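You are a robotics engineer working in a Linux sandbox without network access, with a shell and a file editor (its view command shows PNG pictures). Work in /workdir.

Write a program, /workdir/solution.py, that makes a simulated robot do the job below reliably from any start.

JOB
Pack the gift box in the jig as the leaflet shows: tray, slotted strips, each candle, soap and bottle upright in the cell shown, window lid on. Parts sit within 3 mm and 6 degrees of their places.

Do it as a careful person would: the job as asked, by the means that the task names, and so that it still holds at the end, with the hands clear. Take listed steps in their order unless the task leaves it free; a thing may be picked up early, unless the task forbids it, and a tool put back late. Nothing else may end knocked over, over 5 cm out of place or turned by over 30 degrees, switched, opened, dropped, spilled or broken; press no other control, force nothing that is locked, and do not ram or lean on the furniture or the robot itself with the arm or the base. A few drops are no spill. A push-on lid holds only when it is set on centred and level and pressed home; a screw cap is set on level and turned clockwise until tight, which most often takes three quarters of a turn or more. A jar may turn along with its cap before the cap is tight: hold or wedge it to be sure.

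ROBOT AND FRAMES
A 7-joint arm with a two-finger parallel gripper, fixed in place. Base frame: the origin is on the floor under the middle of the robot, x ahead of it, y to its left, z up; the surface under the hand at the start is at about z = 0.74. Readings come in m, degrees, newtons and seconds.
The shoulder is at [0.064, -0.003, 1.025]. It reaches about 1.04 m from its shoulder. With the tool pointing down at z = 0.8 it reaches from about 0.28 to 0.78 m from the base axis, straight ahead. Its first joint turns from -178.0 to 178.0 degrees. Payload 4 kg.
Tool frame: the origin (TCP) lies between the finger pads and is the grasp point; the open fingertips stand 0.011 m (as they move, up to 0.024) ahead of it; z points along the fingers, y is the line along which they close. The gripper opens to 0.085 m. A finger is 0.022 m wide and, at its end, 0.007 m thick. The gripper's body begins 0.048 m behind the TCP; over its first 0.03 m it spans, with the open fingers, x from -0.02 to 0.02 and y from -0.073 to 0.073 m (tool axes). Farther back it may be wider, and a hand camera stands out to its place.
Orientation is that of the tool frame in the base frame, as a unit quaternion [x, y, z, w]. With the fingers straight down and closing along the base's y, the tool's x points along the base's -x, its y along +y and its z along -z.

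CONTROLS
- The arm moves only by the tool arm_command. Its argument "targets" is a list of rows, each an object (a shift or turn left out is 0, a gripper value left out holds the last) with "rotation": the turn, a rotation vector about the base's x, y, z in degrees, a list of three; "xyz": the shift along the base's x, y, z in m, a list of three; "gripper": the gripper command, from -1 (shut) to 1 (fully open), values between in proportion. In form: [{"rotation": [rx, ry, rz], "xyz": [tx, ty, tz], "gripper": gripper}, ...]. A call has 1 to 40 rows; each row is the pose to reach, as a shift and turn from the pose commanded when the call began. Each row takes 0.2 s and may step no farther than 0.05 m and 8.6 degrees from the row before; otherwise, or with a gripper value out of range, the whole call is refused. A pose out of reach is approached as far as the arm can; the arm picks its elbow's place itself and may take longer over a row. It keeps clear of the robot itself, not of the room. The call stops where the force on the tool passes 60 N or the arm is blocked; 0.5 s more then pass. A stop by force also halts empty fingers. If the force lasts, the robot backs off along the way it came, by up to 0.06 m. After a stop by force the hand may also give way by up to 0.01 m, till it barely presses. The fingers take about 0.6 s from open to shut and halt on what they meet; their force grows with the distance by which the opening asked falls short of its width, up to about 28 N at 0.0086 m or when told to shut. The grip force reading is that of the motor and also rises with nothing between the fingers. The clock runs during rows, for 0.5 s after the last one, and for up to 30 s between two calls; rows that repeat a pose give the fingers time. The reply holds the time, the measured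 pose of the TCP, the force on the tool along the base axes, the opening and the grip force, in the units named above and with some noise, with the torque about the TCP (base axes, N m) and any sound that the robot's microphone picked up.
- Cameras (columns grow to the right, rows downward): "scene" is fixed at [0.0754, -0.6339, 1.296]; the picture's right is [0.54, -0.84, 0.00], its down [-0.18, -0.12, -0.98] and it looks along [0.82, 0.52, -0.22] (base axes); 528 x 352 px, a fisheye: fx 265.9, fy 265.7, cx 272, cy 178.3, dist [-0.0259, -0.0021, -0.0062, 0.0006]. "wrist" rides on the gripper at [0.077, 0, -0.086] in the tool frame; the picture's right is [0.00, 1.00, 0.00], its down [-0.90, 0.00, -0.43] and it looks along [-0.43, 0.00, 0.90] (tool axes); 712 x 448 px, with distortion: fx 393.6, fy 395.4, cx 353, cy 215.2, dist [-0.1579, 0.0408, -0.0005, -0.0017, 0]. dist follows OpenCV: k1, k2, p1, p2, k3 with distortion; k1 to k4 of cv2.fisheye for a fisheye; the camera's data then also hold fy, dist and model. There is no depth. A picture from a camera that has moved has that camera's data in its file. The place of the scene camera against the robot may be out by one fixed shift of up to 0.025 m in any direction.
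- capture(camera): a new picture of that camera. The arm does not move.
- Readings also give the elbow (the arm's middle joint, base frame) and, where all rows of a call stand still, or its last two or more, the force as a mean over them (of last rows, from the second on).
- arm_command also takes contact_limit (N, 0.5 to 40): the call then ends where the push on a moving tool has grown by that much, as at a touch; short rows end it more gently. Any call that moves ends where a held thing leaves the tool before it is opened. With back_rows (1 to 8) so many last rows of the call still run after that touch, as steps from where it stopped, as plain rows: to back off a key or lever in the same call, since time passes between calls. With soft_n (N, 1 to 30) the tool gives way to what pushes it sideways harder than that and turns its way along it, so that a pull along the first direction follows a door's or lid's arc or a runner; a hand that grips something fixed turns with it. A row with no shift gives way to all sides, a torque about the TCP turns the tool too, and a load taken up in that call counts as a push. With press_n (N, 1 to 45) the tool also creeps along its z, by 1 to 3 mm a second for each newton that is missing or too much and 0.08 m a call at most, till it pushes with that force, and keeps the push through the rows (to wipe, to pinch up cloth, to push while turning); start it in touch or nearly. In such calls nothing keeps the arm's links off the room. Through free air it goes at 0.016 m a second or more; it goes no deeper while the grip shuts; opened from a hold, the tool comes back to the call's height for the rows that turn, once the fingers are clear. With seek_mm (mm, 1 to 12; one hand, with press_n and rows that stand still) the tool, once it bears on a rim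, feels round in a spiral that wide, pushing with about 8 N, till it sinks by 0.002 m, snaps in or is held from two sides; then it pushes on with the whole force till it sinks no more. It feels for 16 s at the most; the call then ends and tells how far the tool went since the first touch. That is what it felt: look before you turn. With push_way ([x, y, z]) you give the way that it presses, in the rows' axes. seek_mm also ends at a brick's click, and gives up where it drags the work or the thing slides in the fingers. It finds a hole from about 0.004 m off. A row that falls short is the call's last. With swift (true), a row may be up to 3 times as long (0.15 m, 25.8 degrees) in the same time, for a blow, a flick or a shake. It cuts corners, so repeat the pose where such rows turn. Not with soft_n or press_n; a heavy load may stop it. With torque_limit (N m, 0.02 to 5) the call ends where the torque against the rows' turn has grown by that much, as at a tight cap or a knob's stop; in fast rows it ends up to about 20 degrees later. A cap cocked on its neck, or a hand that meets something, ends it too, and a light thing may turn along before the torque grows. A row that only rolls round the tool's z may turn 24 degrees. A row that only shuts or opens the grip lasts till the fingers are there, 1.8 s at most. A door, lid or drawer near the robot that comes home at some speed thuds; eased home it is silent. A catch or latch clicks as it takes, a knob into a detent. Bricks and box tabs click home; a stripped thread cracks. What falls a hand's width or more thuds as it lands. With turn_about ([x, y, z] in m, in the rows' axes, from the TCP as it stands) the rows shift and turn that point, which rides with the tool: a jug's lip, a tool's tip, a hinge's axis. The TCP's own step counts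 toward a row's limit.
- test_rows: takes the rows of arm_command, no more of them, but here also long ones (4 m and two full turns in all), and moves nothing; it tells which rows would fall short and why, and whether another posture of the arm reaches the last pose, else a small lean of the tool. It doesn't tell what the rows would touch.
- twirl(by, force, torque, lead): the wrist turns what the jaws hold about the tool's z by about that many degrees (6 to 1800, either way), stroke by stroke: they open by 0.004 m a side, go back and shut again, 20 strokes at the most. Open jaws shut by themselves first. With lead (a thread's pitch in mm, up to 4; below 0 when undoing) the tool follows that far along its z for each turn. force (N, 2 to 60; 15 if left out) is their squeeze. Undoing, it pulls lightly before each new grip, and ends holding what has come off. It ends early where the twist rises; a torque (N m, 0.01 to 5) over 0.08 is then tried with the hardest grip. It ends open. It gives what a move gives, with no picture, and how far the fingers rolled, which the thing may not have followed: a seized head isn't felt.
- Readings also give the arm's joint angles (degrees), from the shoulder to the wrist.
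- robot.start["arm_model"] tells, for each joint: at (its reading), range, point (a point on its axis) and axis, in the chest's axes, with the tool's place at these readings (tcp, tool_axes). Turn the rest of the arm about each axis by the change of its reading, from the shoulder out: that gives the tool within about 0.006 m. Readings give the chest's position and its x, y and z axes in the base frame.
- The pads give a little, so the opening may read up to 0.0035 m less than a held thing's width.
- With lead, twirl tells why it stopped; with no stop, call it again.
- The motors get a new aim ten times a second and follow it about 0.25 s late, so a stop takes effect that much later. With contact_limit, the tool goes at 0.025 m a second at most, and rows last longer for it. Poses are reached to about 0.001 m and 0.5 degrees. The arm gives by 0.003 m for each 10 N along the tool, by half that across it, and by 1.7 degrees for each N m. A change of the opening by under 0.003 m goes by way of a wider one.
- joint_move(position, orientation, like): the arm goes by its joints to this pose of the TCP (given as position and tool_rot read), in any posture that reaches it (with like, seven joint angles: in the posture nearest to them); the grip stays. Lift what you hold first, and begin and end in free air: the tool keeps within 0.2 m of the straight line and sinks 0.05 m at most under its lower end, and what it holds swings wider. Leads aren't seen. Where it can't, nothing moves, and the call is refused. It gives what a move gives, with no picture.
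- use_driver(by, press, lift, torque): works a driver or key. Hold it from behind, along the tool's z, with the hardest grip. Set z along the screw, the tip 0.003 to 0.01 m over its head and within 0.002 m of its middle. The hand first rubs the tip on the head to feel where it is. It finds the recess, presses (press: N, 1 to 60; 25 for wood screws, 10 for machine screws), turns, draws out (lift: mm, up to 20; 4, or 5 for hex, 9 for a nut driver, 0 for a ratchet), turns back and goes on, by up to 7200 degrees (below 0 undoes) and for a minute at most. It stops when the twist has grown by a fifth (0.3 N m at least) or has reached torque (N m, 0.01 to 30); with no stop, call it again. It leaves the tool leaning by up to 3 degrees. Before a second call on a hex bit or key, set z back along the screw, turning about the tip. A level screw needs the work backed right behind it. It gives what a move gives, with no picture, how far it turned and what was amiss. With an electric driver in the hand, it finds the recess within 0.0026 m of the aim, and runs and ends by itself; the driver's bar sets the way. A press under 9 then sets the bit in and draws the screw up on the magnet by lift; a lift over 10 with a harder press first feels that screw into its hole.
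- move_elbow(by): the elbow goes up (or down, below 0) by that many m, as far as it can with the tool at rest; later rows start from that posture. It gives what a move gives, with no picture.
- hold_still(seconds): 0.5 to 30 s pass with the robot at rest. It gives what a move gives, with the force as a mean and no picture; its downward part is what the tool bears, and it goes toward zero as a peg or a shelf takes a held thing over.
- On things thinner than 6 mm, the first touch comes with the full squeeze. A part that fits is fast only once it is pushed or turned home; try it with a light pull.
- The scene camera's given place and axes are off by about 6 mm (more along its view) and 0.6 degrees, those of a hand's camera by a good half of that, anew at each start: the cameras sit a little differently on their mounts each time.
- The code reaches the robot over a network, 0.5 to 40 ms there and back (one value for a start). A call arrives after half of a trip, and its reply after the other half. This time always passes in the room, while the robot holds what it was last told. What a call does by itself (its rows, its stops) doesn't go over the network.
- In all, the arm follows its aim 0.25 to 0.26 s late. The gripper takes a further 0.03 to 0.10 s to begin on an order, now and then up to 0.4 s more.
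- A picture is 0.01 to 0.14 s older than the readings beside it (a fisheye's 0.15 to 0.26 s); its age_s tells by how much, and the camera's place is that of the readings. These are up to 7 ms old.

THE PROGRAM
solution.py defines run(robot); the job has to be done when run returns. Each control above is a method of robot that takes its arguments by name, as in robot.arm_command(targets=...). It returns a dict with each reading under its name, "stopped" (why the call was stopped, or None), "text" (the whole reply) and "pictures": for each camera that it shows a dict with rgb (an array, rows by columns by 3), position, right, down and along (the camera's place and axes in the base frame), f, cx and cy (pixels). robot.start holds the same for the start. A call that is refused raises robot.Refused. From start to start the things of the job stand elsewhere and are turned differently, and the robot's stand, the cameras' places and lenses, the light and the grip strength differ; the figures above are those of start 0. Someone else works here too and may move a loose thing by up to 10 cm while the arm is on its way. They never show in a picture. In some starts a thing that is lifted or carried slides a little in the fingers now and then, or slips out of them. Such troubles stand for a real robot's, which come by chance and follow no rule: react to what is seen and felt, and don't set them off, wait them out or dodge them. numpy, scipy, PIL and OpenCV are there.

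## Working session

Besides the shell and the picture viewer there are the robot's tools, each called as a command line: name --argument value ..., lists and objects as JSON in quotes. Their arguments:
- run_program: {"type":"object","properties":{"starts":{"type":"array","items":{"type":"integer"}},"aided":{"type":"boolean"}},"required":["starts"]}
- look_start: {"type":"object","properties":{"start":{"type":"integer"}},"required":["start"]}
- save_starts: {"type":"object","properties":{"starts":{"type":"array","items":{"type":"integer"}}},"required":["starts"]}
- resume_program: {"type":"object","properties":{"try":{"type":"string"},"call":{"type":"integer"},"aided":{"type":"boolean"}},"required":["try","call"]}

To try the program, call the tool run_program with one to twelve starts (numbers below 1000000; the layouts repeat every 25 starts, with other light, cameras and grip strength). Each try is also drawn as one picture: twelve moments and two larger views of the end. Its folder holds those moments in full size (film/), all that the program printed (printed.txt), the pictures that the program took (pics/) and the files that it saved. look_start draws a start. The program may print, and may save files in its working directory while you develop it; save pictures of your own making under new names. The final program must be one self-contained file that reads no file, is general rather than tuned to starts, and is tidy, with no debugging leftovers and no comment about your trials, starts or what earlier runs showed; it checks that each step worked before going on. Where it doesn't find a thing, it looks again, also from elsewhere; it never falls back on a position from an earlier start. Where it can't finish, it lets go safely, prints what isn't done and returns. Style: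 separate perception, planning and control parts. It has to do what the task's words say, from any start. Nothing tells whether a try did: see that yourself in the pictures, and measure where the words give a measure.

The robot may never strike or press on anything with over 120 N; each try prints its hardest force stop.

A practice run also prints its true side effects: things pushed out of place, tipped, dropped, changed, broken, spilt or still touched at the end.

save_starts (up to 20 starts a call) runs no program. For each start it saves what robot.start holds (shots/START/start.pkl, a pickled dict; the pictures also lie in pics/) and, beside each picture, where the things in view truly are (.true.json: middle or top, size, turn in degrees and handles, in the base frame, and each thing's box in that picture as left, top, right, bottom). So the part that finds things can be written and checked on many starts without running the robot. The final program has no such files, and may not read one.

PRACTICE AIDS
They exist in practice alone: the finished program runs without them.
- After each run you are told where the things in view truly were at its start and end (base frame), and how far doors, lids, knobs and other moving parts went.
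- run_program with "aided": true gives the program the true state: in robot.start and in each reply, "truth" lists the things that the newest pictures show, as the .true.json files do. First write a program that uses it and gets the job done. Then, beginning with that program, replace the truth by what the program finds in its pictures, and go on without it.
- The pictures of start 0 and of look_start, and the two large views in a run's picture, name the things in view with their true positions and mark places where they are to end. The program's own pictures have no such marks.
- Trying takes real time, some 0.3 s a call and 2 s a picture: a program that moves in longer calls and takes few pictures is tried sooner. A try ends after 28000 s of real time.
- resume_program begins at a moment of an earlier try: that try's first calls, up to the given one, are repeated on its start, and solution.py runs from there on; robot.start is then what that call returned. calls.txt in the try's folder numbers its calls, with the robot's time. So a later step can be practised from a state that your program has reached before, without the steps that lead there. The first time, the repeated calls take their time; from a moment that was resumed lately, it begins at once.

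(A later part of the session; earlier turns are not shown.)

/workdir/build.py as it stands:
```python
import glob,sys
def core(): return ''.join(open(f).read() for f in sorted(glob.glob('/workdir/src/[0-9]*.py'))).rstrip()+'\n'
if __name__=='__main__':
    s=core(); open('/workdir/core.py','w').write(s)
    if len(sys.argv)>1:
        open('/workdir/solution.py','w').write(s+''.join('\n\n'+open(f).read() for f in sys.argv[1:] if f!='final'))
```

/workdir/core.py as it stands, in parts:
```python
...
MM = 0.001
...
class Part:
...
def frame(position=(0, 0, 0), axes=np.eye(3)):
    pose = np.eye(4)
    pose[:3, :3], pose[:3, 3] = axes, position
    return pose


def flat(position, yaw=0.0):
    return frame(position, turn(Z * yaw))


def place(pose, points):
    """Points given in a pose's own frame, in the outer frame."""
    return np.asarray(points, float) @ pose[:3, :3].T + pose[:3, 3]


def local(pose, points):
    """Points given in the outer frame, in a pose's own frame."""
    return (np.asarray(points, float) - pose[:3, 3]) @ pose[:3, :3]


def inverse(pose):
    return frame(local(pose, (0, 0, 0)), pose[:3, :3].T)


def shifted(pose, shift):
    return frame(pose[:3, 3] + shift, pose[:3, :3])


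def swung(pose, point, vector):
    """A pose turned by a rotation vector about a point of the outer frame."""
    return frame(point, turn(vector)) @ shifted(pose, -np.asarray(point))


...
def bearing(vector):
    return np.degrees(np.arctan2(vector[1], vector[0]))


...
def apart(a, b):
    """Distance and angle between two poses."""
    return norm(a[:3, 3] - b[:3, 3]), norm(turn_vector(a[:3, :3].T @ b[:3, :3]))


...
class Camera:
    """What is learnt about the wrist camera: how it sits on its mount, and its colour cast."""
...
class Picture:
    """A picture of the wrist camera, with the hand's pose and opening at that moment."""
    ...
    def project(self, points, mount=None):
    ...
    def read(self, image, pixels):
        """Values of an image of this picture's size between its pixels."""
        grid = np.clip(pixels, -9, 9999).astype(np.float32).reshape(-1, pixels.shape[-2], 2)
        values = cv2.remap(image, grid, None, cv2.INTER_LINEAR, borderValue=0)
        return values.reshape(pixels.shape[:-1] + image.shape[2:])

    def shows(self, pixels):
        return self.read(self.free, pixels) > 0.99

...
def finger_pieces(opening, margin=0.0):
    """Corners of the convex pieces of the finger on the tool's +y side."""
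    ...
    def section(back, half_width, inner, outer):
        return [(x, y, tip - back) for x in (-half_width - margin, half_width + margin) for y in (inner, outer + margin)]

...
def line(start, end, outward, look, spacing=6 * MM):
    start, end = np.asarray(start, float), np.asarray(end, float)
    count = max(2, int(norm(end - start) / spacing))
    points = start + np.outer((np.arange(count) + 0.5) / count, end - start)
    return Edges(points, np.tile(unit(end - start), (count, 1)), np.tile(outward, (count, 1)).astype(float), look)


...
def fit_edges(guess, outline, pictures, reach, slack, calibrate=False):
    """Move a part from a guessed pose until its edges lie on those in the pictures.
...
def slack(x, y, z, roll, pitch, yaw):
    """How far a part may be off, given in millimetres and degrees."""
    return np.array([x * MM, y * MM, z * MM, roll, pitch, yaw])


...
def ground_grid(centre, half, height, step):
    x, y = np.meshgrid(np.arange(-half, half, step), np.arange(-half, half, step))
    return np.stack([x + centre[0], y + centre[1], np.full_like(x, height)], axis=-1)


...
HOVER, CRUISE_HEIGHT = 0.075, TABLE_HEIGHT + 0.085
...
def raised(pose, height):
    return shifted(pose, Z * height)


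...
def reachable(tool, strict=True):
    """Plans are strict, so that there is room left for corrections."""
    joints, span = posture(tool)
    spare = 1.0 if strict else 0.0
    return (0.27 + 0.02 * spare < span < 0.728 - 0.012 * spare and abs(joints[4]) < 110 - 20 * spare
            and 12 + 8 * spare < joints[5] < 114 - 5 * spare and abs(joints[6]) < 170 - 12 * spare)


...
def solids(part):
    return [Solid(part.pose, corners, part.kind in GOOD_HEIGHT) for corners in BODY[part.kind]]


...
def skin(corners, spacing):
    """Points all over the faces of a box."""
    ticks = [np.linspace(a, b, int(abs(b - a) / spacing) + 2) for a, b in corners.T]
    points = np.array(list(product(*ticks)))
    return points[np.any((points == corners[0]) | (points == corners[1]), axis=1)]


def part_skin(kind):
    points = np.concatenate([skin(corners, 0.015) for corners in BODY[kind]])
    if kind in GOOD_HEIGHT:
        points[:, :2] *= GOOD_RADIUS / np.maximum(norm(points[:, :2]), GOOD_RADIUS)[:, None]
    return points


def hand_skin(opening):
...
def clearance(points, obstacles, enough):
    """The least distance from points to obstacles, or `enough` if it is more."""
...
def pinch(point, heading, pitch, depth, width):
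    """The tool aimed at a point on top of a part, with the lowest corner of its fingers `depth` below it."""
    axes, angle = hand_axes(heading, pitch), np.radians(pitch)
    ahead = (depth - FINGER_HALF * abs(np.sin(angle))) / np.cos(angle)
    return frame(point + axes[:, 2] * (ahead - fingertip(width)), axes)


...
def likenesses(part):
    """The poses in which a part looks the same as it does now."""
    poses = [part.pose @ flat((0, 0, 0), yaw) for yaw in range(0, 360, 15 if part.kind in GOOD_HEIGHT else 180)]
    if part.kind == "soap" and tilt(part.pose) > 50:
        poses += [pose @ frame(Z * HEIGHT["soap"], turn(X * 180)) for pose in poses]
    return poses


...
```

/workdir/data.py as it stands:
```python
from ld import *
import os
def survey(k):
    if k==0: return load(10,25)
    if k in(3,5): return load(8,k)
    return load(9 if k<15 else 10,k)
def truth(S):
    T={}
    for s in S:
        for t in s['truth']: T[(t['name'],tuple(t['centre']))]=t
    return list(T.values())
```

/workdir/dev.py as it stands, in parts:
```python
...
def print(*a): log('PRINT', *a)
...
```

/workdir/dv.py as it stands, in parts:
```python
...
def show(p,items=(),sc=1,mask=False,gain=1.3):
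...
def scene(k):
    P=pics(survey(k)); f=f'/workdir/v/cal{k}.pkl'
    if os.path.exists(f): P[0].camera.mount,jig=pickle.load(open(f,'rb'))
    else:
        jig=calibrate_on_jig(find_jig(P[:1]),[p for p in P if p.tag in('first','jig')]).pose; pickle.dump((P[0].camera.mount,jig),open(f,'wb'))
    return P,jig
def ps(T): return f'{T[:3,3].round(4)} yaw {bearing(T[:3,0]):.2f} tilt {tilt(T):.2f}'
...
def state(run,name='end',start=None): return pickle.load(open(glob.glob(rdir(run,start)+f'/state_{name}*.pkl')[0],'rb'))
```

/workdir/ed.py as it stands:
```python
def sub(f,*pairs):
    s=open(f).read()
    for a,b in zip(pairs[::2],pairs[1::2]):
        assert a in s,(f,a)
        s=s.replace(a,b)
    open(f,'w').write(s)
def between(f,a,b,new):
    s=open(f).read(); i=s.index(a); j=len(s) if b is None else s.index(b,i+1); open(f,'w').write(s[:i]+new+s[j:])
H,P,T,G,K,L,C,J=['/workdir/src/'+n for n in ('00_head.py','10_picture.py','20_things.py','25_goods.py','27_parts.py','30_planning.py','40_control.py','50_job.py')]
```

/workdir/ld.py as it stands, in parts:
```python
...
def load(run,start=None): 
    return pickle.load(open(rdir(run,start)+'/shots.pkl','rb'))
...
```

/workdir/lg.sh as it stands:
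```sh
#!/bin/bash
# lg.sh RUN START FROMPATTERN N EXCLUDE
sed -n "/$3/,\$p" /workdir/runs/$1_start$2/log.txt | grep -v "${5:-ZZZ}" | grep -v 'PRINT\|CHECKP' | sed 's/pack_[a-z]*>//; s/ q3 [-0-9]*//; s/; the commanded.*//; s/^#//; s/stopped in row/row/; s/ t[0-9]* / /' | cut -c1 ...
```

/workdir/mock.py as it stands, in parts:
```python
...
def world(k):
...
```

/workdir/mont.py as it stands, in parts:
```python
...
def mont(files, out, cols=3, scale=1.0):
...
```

```bash
cd /workdir; ls runs/020_start31; grep 'refit tray' runs/020_start31/log.txt | cut -c1-70; cat > t.py <<'E'
from dv import *
S=load(20,31); st=state(20,'end',31); jig=st['jig']; print(ps(jig), local(jig,(0.315,0.44,0.754)))
for i,s in enumerate(S):
    if 'measure_tray' in s['tag']:
        cam=Camera(); cam.mount=s['mount']; cam.cast=st['cast']; p=Picture(s,cam,frame(s['tp'],s['tR']),s['w'])
        f=fit_edges(jig,board_outline,[p],6*MM,slack(10,10,.03,.02,.02,2)); print(i,ps(inverse(jig)@f.pose),f.support,f.count)
E
python3 t.py; ./lg.sh 020 31 'CHECKPOINT pack_strip87' 75 'travel\|settle'
```

```text
calls.txt
film
film.png
log.txt
pics
printed.txt
shots.pkl
solution.py
state_end.pkl
state_pack_good163.pkl
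state_pack_good181.pkl
state_pack_good194.pkl
state_pack_good207.pkl
state_pack_good221.pkl
state_pack_good235.pkl
state_pack_good249.pkl
state_pack_good283.pkl
state_pack_good296.pkl
state_pack_good309.pkl
state_pack_strip110.pkl
state_pack_strip130.pkl
state_pack_strip149.pkl
state_pack_strip64.pkl
state_pack_strip87.pkl
state_pack_tray45.pkl
state_survey22.pkl
    refit tray [325.4 90.2 -7.3] yaw -0.02 lean [-0.33 0.31] moved [0.
    refit tray [-0.8 0.7 -0.3] yaw -0.22 lean [0.44 0.02] moved [-0.4 
    refit tray [1.1 1.1 -0.2] yaw -0.00 lean [0.61 0.03] moved [1.9 0.
    refit tray [1.1 1. -0.2] yaw 0.04 lean [0.46 0.02] moved [0. -0.1 
    refit tray [1.5 1.9 -0. ] yaw -0.27 lean [0.05 0.02] moved [0.4 0.
    refit tray [0.2 3.2 -0.1] yaw -0.35 lean [-0.03 -0.08] moved [-1.3
    refit tray [0.2 5.3 -0.1] yaw 0.13 lean [0.01 -0.11] moved [-0.1 2
[0.311  0.4362 0.754 ] yaw -44.93 tilt 0.00 [0.0002 0.0055 0.    ]
13 [ 0.  0. -0.] yaw -0.00 tilt 0.00 0.8522727272727273 75
16 [ 0.0003 -0.     -0.    ] yaw -0.03 tilt 0.00 0.8539325842696629 76
19 [ 0.0003  0.0001 -0.    ] yaw 0.03 tilt 0.00 0.875 77
22 [0.0006 0.0013 0.    ] yaw -0.32 tilt 0.00 1.0 95
25 [ 0.0004  0.0027 -0.    ] yaw -0.32 tilt 0.00 1.0 97
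28 [ 0.0005  0.0048 -0.    ] yaw 0.08 tilt 0.00 1.0 95
90 PIC 20 pick>spot
    refit short [-296.1 -174.4 -10.3] yaw -178.91 lean [-0.33 0.06] moved [-0.3 -0.4 0. ] [0.1 -0. -0.1] [(0.75, 88)]
91 pick n3 e[1.1 -1.3 1.1] 0.97 p[-30.1 528.4 809.9] F[0.3 -0.1 0.5] M[-0.03 0.03 0.02] w18.3 
92 pick>feel n6 e[1.1 -1.5 1.1] 0.97 p[-30.3 528.3 781.9] F[0. 1.3 0.2] M[-0.01 0.04 -0.01] w18.3 
95 pick>grip n1 e[0. -0. -0.1] 0.00 p[-28.9 528.3 783. ] F[-0.2 -0.6 0.7] M[0.01 0.01 -0.04] w2.7 
97 PIC 21 carry>inspect
    refit_held short [-51.3 2.9 79.3] yaw 90.29 lean [0.34 0.23] moved [0.5 -0.1 -0. ] [0. 0. 0.1] [(0.97, 32), (0.97, 32)]
98 slot_in n3 e[-1.1 -1.5 -0.4] 0.21 p[284.6 485.7 848.7] F[-0.1 -0.7 -0.3] M[-0. -0.01 0.02] w2.7 
102 slot_in>feel n3 e[0.6 0.8 0.2] 0.32 p[285.7 483.5 834. ] F[0.8 -0.6 -0.5] M[0.01 -0.01 -0.01] w2.7 
103 slot_in>press n3 e[2.6 0.6 -0.1] 0.32 p[287. 485.1 833.9] F[-2. -1.1 -0.3] M[0.02 -0.04 0.02] w2.7 
104 slot_in>press n7 e[1.5 0.4 0.4] 0.45 p[284.1 481.7 822.2] F[-4.1 -0.2 0.4] M[0.03 -0.24 -0.03] w2.7 
105 slot_in n1 e[1.4 -0.1 0.3] 0.16 p[283.9 481.6 821.9] F[-4.1 0.1 -0.7] M[0.02 -0.12 -0.07] w2.7 
106 slot_in>push_home>feel n6 e[0.9 0.3 -3.9] 0.70 p[283.8 481. 796.9] F[-2.9 -0.2 -7.6] M[-0.02 -0.49 -0.02] w2.7 
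107 release>grip n1 e[1. 0.4 -3.9] 0.77 p[283.9 481. 796.9] F[-0.5 -0.6 -0.4] M[0.03 0.03 -0.02] w14.0 
108 release n4 e[0.7 -0.3 -0.9] 0.98 p[283.2 481.3 868.9] F[-0.5 0.2 -0.6] M[0.02 0.02 0.02] w14.0 
110 PIC 22 measure_tray
    refit tray [1.5 1.9 -0. ] yaw -0.27 lean [0.05 0.02] moved [0.4 0.9 0.2] [-0.4 0. -0.3] [(0.01, 1), (1.0, 157), (0.65, 158), (0.65, 158)]
112 PIC 23 pick>spot
    refit short [-296.7 -141.6 -10.2] yaw -178.97 lean [-0.61 0.03] moved [-0.3 -0.2 0. ] [0.4 -0. -0.2] [(0.84, 66)]
113 pick n3 e[-1.1 1.6 -1. ] 0.90 p[-3.7 552.8 812.1] F[-0.1 -1.2 0.7] M[-0.01 -0. -0. ] w17.6 
114 pick>feel n6 e[-0.1 0.1 0.4] 0.90 p[-5.4 552.4 782.7] F[0.2 0.5 -0.5] M[-0.03 0.03 0.02] w17.6 
116 pick>grip n1 e[0.1 -0.4 -1. ] 0.11 p[-5.7 552.3 783.8] F[0.4 -0.3 -0.1] M[0. -0.03 0.03] w2.7 
118 PIC 24 carry>inspect
    refit_held short [1.6 3.1 79. ] yaw 89.59 lean [0. 0.06] moved [0.6 -0.2 -0. ] [0.1 0. -0. ] [(0.91, 30), (0.91, 30)]
119 slot_in n3 e[-0.5 0.5 -1. ] 0.21 p[325.1 447.7 849.2] F[0.8 -0.1 -0.2] M[-0.01 0. 0.01] w2.7 
122 slot_in>feel n2 e[0.6 -1.2 -0.3] 0.21 p[322.9 447.9 834.5] F[-0.3 0.8 -0.2] M[-0.05 -0.01 0.02] w2.7 
123 slot_in>press n3 e[2.7 -0.8 -1.4] 0.18 p[324.7 449.2 835.2] F[-1.8 -0.1 -0.3] M[-0.01 -0.04 0.02] w2.7 
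124 slot_in>press n7 e[2. -0. 0.7] 0.63 p[321.8 446.4 823.2] F[-4.9 0.4 -0.9] M[0.02 -0.12 0.04] w2.7 
125 slot_in n1 e[1.6 0. 0.1] 0.00 p[321.8 446.4 823.1] F[-3. -0. -0.2] M[-0.01 -0.09 0.02] w2.7 
126 slot_in>push_home>feel n7 e[-0.1 0.4 -4.7] 0.77 p[320.9 444.9 797.7] F[-3.5 0.3 -7.1] M[-0.03 -0.11 -0.04] w2.7 
127 release>grip n1 e[-0.1 0.4 -4.7] 0.67 p[320.9 444.9 797.7] F[-0.2 0.1 -0. ] M[-0.01 0. 0.01] w14.1 
128 release n4 e[0.4 0.2 -1.4] 0.92 p[321.1 445.4 869.4] F[-0.4 -0. -0.3] M[0.01 0.01 -0.01] w14.1 
130 PIC 25 measure_tray
    refit tray [0.2 3.2 -0.1] yaw -0.35 lean [-0.03 -0.08] moved [-1.3 1.3 -0.1] [-0.1 -0.1 -0.1] [(0.01, 1), (1.0, 143), (0.65, 144), (0.65, 144)]
132 PIC 26 pick>spot
    refit short [-297.6 -108.2 -10.3] yaw -178.91 lean [-0.16 0.06] moved [0.2 -0.2 -0.1] [0.6 -0. -0.2] [(0.89, 104)]
133 pick n3 e[-0.9 -0.9 1.7] 1.07 p[17.2 575.1 809.3] F[-0.6 0.5 -0.2] M[0.01 0.04 0.02] w18.0 
134 pick>feel n6 e[-1.1 -1.4 0.2] 1.07 p[17. 574.7 782.8] F[0.9 -1.3 0.2] M[-0.01 -0.01 0.03] w18.0 
136 pick>grip n1 e[1.1 -0.7 0.1] 0.38 p[16.8 576.4 783. ] F[-0.7 -1.1 -0.3] M[0.01 0.03 -0.04] w3.0 
138 PIC 27 carry>inspect
    refit_held short [52.4 2. 78.7] yaw 89.63 lean [-0.17 -0.42] moved [-0.7 0. 0. ] [0. -0. 0.] [(0.88, 29), (0.88, 29)]
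139 slot_in n3 e[-0.8 -1.2 -0.6] 0.21 p[361.4 413.4 849.2] F[0.7 -0. -0.3] M[-0. -0.01 0.02] w3.0 
141 slot_in>feel n2 e[0.5 -0.4 -0.2] 0.44 p[361.1 412. 834.8] F[0.1 -1.2 0.3] M[-0.01 0.01 0. ] w3.0 
142 slot_in>press n3 e[2.5 -0.2 -0.9] 0.38 p[362.8 413.3 835.2] F[-1.6 -0.1 0.3] M[0. -0.01 0.02] w3.0 
143 slot_in>press n7 e[2. -0.4 0.4] 0.66 p[359.6 410.6 823.6] F[-4.7 -0.9 -1.3] M[-0.04 -0.16 0.02] w3.0 
144 slot_in n1 e[1.6 -0. 0.1] 0.11 p[359.6 410.6 823.5] F[-3.8 -0.2 -0.4] M[-0.02 -0.19 0.03] w3.0 
145 slot_in>push_home>feel n7 e[1.1 0.4 -3.6] 0.77 p[359.6 410. 797.1] F[-2. 0.4 -6.3] M[-0.01 -0.5 -0.03] w3.0 
146 release>grip n1 e[1.3 0.6 -3.6] 0.77 p[359.8 410. 797.1] F[-1.1 1.1 -0.6] M[0.04 -0.01 -0.02] w14.3 
147 release n4 e[2. 0.2 -0.3] 1.51 p[360. 410.7 868.8] F[0.6 0.4 -0.1] M[-0. -0.03 0.02] w14.3 
149 PIC 28 measure_tray
    refit tray [0.2 5.3 -0.1] yaw 0.13 lean [0.01 -0.11] moved [-0.1 2.1 0.1] [0. -0. 0.5] [(0.28, 24), (1.0, 159), (0.44, 107), (0.65, 160)]
151 PIC 29 pick>spot
    refit soap [63.1 165.3 -13.7] yaw 44.93 lean [-0.51 -0.21] moved [1. 0.1 1.8] [0.6 0.2 -45. ] [(0.61, 63), (0.59, 41), (0.61, 63), (0.61, 28)]
152 pick n3 e[1.1 1. -0.2] 1.38 p[474.2 509.3 830.4] F[0.6 -0.1 0.1] M[0.03 0. -0.03] w56.0 
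153 pick>feel n6 e[1.3 0.9 0.9] 1.38 p[474.2 509.5 801.3] F[0.5 0.5 -0.2] M[0.02 0.05 0.02] w56.0 
155 pick>grip n1 e[0.1 -0.1 -0.2] 0.00 p[473.1 509.8 802.6] F[0.4 0.1 -0.4] M[0. -0.01 0.01] w37.6 
157 PIC 30 carry>inspect
    refit_held soap [-79.7 56.5 80.6] yaw 105.09 lean [-2.02 -0.4 ] moved [-0.3 -0.1 0.6] [0.2 2.2 -0. ] [(0.73, 57), (0.74, 58)]
158 set_down n2 e[-0. -0.2 0.8] 0.13 p[293.8 532. 862.4] F[0.6 -0.9 0.4] M[-0.02 -0.01 -0.02] w37.6 
159 set_down>feel n5 e[-0.2 -0.1 0.3] 0.13 p[293.7 531.8 822.9] F[-0. 1.4 0.3] M[-0.03 0.01 0.03] w37.6 
160 set_down>feel n1 e[0.2 -0. -5.1] 0.13 p[293.9 531.9 821.3] F[-0.9 -0.3 0.2] M[0.01 -0.04 -0.01] w37.6 STOP row 1: touch 
161 release>grip n1 e[-0.1 0. -0. ] 0.00 p[293.9 531.8 821.3] F[-0.4 -0.3 -0.2] M[0.02 0.01 -0.02] w46.4 
162 release n4 e[0.1 -0.2 -2.1] 0.16 p[293.7 532. 898.4] F[0. 0.2 0.2] M[0.01 0.02 0.01] w46.4 
163 PIC 31 pack_good
    refit_in_cell soap [-79.8 55.5 3.9] yaw 105.08 lean [0.01 -0.07] moved [-0.5 0.5 0. ] [0. -0. 0.] [(0.76, 47)]
165 PIC 32 pick>spot
    refit candle [340.1 -194.5 -8.3] yaw 44.93 lean [0.33 -0.42] moved [-0.3 -0.2 0.8] [-0.8 -0.2 0. ] [(0.77, 66)]
166 pick n3 e[-1.2 0. 0.4] 0.25 p[412.7 58.4 834.2] F[-0.5 0.3 0.4] M[-0. 0.03 0.02] w56.3 
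167 pick>feel n6 e[-0.9 0.1 -1.1] 0.25 p[412.9 58.3 807.7] F[-0.7 0.4 -0.5] M[-0.01 -0. -0. ] w56.3 
168 pick>grip n1 e[0. -0.1 -0.1] 0.00 p[412.9 58.4 807.8] F[-0.1 -0.2 0.3] M[0.03 0.01 0. ] w37.7 
170 PIC 33 carry>inspect
    refit_held candle None [(0.34, 21), (0.34, 21)]
TROUBLE the candle is not in the hand carry>inspect
171 recover>feel n9 e[-0. 1.2 -0.5] 0.50 p[333.4 494.5 935.4] F[-0.2 1.5 0.4] M[0.01 -0. 0.03] w37.7 
172 recover n1 e[-0.1 0. 0.6] 0.00 p[333.5 494.4 934.8] F[-0.6 -0.4 0.3] M[0. -0.02 -0. ] w37.7 
```

```bash
cd /workdir; cat > e.py <<'E'
from ed import *
between(L,'def hand_skin','def clearance','''def hand_skin(opening):
    sections = [piece[:4] + share * (piece[4:] - piece[:4]) for piece in finger_pieces(opening) for share in np.linspace(0, 1, 6)]
    finger = np.unique(np.concatenate([skin(section[[0, 3]], 0.012) for section in sections]), axis=0)
    body = [skin(np.array(corners), 0.025) for corners in (
        [(-0.020, -0.045, -0.078), (0.020, 0.045, -0.048)],
        [(-0.072, -0.045, -0.125), (0.107, 0.045, -0.072)],
        [(-0.048, -0.048, -0.350), (0.082, 0.048, -0.125)])]
    return np.concatenate([finger, finger * (1, -1, 1)] + body)


''')
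E
python3 e.py; cat > t.py <<'E'
from mock import *
print(len(hand_skin(0.02)))
for k in (2,3,5,8,11,12,16,20,22,24,1):
    W=world(k); lid=solids(Part('lid',W['lid'])); s=W['rack'][4]; out=[]
    for depth,op,lean in ((21,18,0),(21,12,0),(17,12,0),(13,12,0),(13,10,0),(10,10,0),(13,12,3),(13,12,6)):
        best=-99
        for pose in likenesses(Part('long',s)):
            for pitch in range(-30,21,5):
                for sg in (-1,1):
                    t=pose@swung(pinch(Z*.036+X*(.107-.068),0,pitch,depth*MM,.003),Z*.008,X*lean*sg)
                    if reachable(t) and reachable(raised(t,HOVER)): best=max(best,clearance(place(t,hand_skin(op*MM)),lid,1)*1000)
        out.append(round(best,1))
    print(k,out, 'gap',(clearance(place(s,part_skin('long')),lid,1)*1000).round(1))
E
python3 t.py
cat > t1.py <<'E'
from dv import *
S=load(20,31); s=S[26]; cam=Camera(); cam.mount=s['mount']; p=Picture(s,cam,frame(s['tp'],s['tR']),s['w'])
cv2.imwrite('v/a.png',show(p,sc=2,gain=1.8))
E
python3 t1.py
```

```text
964
2 [np.float64(-2.0), np.float64(-0.5), np.float64(2.0), np.float64(5.4), np.float64(6.1), np.float64(8.5), np.float64(9.7), np.float64(12.7)] gap 33.5
3 [np.float64(0.6), np.float64(2.2), np.float64(5.5), np.float64(9.0), np.float64(9.5), np.float64(12.0), np.float64(11.9), np.float64(14.9)] gap 33.0
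5 [np.float64(0.8), np.float64(2.3), np.float64(5.6), np.float64(9.1), np.float64(9.6), np.float64(12.1), np.float64(12.0), np.float64(15.0)] gap 33.0
8 [np.float64(-0.0), np.float64(1.4), np.float64(4.8), np.float64(8.3), np.float64(8.7), np.float64(11.2), np.float64(11.1), np.float64(14.2)] gap 33.4
11 [np.float64(0.4), np.float64(1.9), np.float64(4.8), np.float64(8.2), np.float64(8.8), np.float64(11.2), np.float64(12.0), np.float64(15.1)] gap 34.3
12 [np.float64(-2.7), np.float64(-1.4), np.float64(1.1), np.float64(4.6), np.float64(5.2), np.float64(7.6), np.float64(8.9), np.float64(12.9)] gap 33.4
16 [np.float64(-1.6), np.float64(-0.4), np.float64(2.4), np.float64(5.9), np.float64(6.5), np.float64(8.9), np.float64(8.6), np.float64(11.5)] gap 16.7
20 [np.float64(0.3), np.float64(1.8), np.float64(5.2), np.float64(8.7), np.float64(9.1), np.float64(11.7), np.float64(11.5), np.float64(14.6)] gap 33.3
22 [np.float64(17.1), np.float64(17.5), np.float64(18.6), np.float64(19.7), np.float64(19.8), np.float64(20.9), np.float64(20.4), np.float64(20.5)] gap 12.0
24 [np.float64(11.0), np.float64(12.0), np.float64(13.6), np.float64(14.5), np.float64(15.1), np.float64(16.0), np.float64(15.2), np.float64(16.0)] gap 20.8
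1 [np.float64(44.7), np.float64(45.9), np.float64(48.0), np.float64(50.3), np.float64(50.7), np.float64(52.6), np.float64(56.6), np.float64(63.1)] gap 86.4
```

View /workdir/v/a.png

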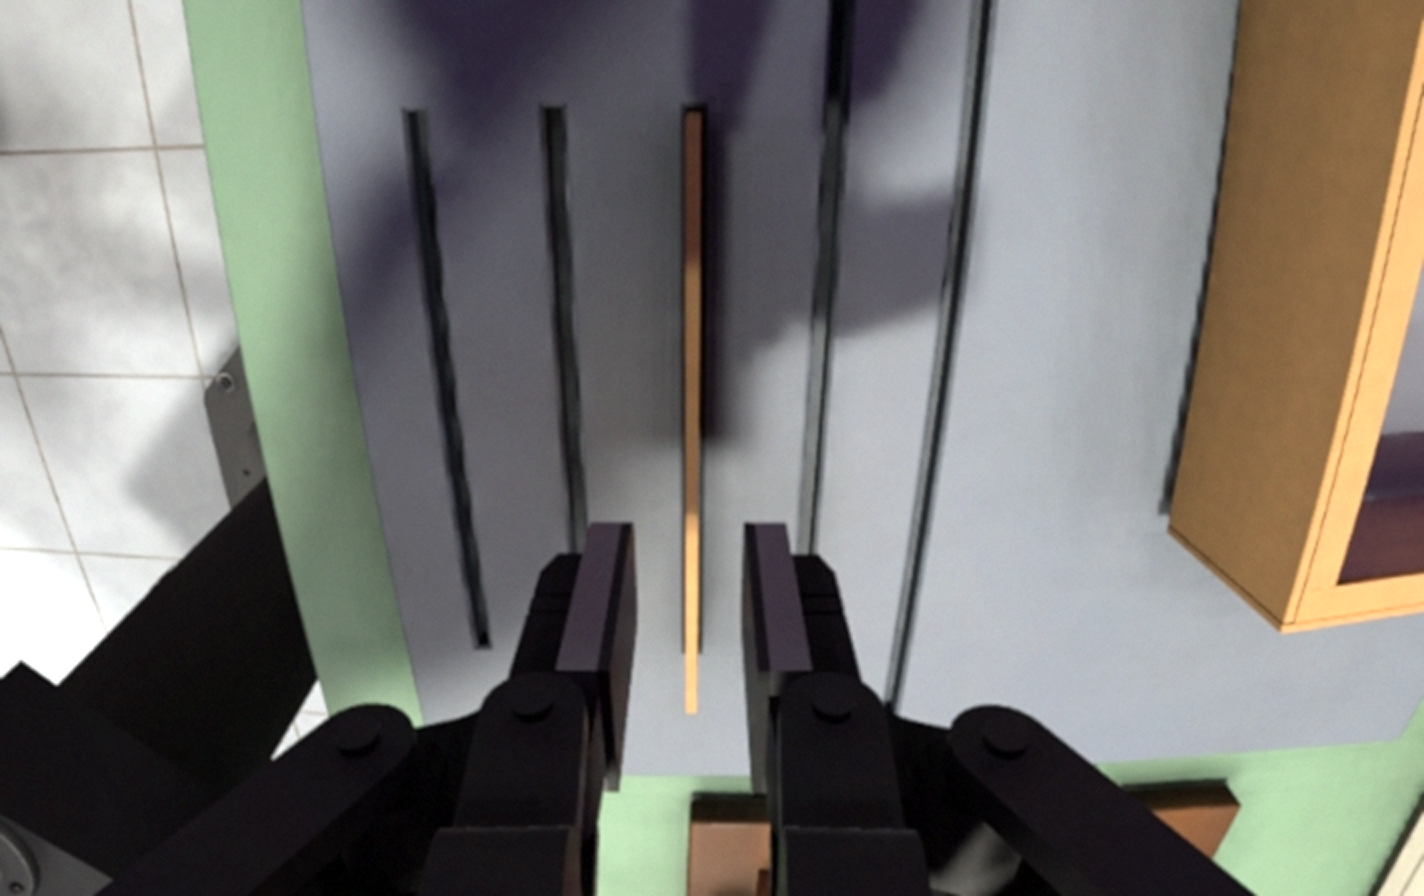

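```bash
cd /workdir; cat > t.py <<'E'
from dv import *
for start in (31,26):
  S=load(20,start); st=state(20,'end',start); jig=st['jig']; tray=None
  for i,s in enumerate(S):
    if 'measure_tray' in s['tag'] and s['fits'][0][2] is not None: tray=s['fits'][0][2]
    if 'inspect' in s['tag'] and tray is not None:
        cam=Camera(); cam.mount=s['mount']; cam.cast=st['cast']; p=Picture(s,cam,frame(s['tp'],s['tR']),s['w'])
        f=fit_edges(tray,tray_rim,[p],3*MM,slack(3,3,.1,.1,.1,1)); g=fit_edges(shifted(tray,(0.012,0.02,0)),tray_rim,[p],3*MM,slack(3,3,.1,.1,.1,1))
        print(i,s['fits'][0][0],(local(tray,f.pose[:3,3])*1000).round(1),apart(tray,f.pose)[1].round(2),round(f.support,2),f.count,(f.spread[:2]*1000).round(2),'| wrong',round(g.support,2),g.count)
E
python3 t.py
```

```text
15 long [ 1.3 -0.7  0.1] 0.08 0.79 90 [0.12 0.12] | wrong 0.21 23
18 long [ 0.8 -0.1  0. ] 0.06 0.98 111 [0.12 0.09] | wrong 0.24 28
21 short [1.1 0.6 0. ] 0.08 0.8 98 [0.11 0.13] | wrong 0.21 25
24 short [0.1 1.1 0. ] 0.14 0.88 106 [0.1  0.12] | wrong 0.32 32
27 short [0.4 1.  0.1] 0.15 0.87 100 [0.1 0.1] | wrong 0.31 28
30 soap [ 0.3  0.8 -0. ] 0.11 0.9 88 [0.16 0.12] | wrong 0.27 28
33 candle [0.3 0.9 0. ] 0.11 0.87 96 [0.1  0.14] | wrong 0.28 38
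34 candle [0.3 1.  0. ] 0.1 0.88 97 [0.1  0.14] | wrong 0.36 50
37 bottle [0.3 1.  0. ] 0.17 0.78 91 [0.14 0.12] | wrong 0.43 49
40 soap [0.9 0.3 0. ] 0.31 0.67 59 [0.33 0.17] | wrong 0.21 21
43 bottle [-0.1  0.7 -0. ] 0.07 0.82 112 [0.14 0.09] | wrong 0.38 52
46 soap [0.2 0.4 0. ] 0.07 0.75 122 [0.11 0.08] | wrong 0.27 41
49 candle [-0.3  0.5  0. ] 0.07 0.8 97 [0.8  0.07] | wrong 0.1 11
58 bottle [0.2 0.8 0.1] 0.12 0.72 97 [0.12 0.09] | wrong 0.34 34
61 candle [-0.4  0.4 -0. ] 0.05 0.76 84 [0.12 0.15] | wrong 0.2 21
64 bottle [0.3 0.5 0. ] 0.03 0.79 111 [0.1  0.12] | wrong 0.28 35
67 soap [ 0.1  0.2 -0. ] 0.08 0.75 101 [0.11 0.13] | wrong 0.33 40
68 soap [0.2 0.3 0. ] 0.03 0.71 96 [0.11 0.13] | wrong 0.19 24
69 soap [0.1 0.1 0. ] 0.05 0.72 97 [0.11 0.13] | wrong 0.29 36
70 soap [0.1 0.2 0. ] 0.05 0.73 98 [0.11 0.13] | wrong 0.27 33
71 soap [0.2 0.3 0. ] 0.03 0.74 100 [0.11 0.13] | wrong 0.24 30
72 soap [0.3 0.1 0. ] 0.03 0.72 97 [0.11 0.13] | wrong 0.25 31
15 long [ 0.7 -0.1  0. ] 0.1 0.99 106 [0.11 0.1 ] | wrong 0.32 38
18 long [-1. -0.  0.] 0.03 0.96 110 [0.12 0.09] | wrong 0.14 15
21 short [-0.6  1.   0.1] 0.12 0.95 122 [0.09 0.1 ] | wrong 0.11 15
23 short [-0.2 -0.1 -0.1] 0.19 0.96 122 [0.09 0.1 ] | wrong 0.14 19
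25 short [ 0.   0.1 -0. ] 0.01 0.98 122 [0.09 0.1 ] | wrong 0.14 19
27 short [-0.5 -0.2 -0. ] 0.09 0.94 117 [0.09 0.1 ] | wrong 0.15 20
29 short [-0.3  0.7 -0. ] 0.09 0.98 123 [0.09 0.1 ] | wrong 0.15 18
31 short [ 0.2  0.3 -0.1] 0.14 0.96 118 [0.1 0.1] | wrong 0.16 21
```

```bash
cd /workdir; cat > t.py <<'E'
from dv import *
from mock import world
ims=[]
for k in (1,3,7,12,16,22):
    P,jig=scene(k); W=world(k); r=W['rack'][2]; pad=flat((*r[:2,3],0.752),bearing(r[:3,0]))
    g=place(pad,ground_grid((0,0.1),0.27,0,1.25*MM))[::-1]
    acc=np.zeros(g.shape[:2]+(3,)); n=np.zeros(g.shape[:2])
    for p in [p for p in P if p.tag in('strips','lid','left')]:
        px=p.project(g); ok=p.shows(px); acc+=p.read(p.rgb,px)*ok[...,None]; n+=ok
    im=np.clip(acc/np.maximum(n,1)[...,None]*1.4,0,255).astype(np.uint8)[...,::-1].copy()
    for v in np.arange(-.25,.4,.05):
        cv2.line(im,(int((v+.27)/.00125),0),(int((v+.27)/.00125),8),(0,255,255)); cv2.line(im,(0,int((.37-v)/.00125)),(8,int((.37-v)/.00125)),(0,255,255))
    ims.append(lab(im,f'{k}')); print(k,ps(inverse(jig)@pad))
mont(ims,'v/a.png',3,1.0)
E
python3 t.py
```

```text
1 [-0.2947 -0.1106 -0.002 ] yaw 1.61 tilt 0.00
3 [-0.3177 -0.1092 -0.002 ] yaw -2.07 tilt 0.00
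7 [-0.3202 -0.1107 -0.002 ] yaw -0.01 tilt 0.01
12 [-0.318  -0.1141 -0.002 ] yaw -2.16 tilt 0.01
16 [-0.3372 -0.1036 -0.002 ] yaw 1.41 tilt 0.01
22 [-0.2995 -0.0943 -0.002 ] yaw 5.45 tilt 0.00
```

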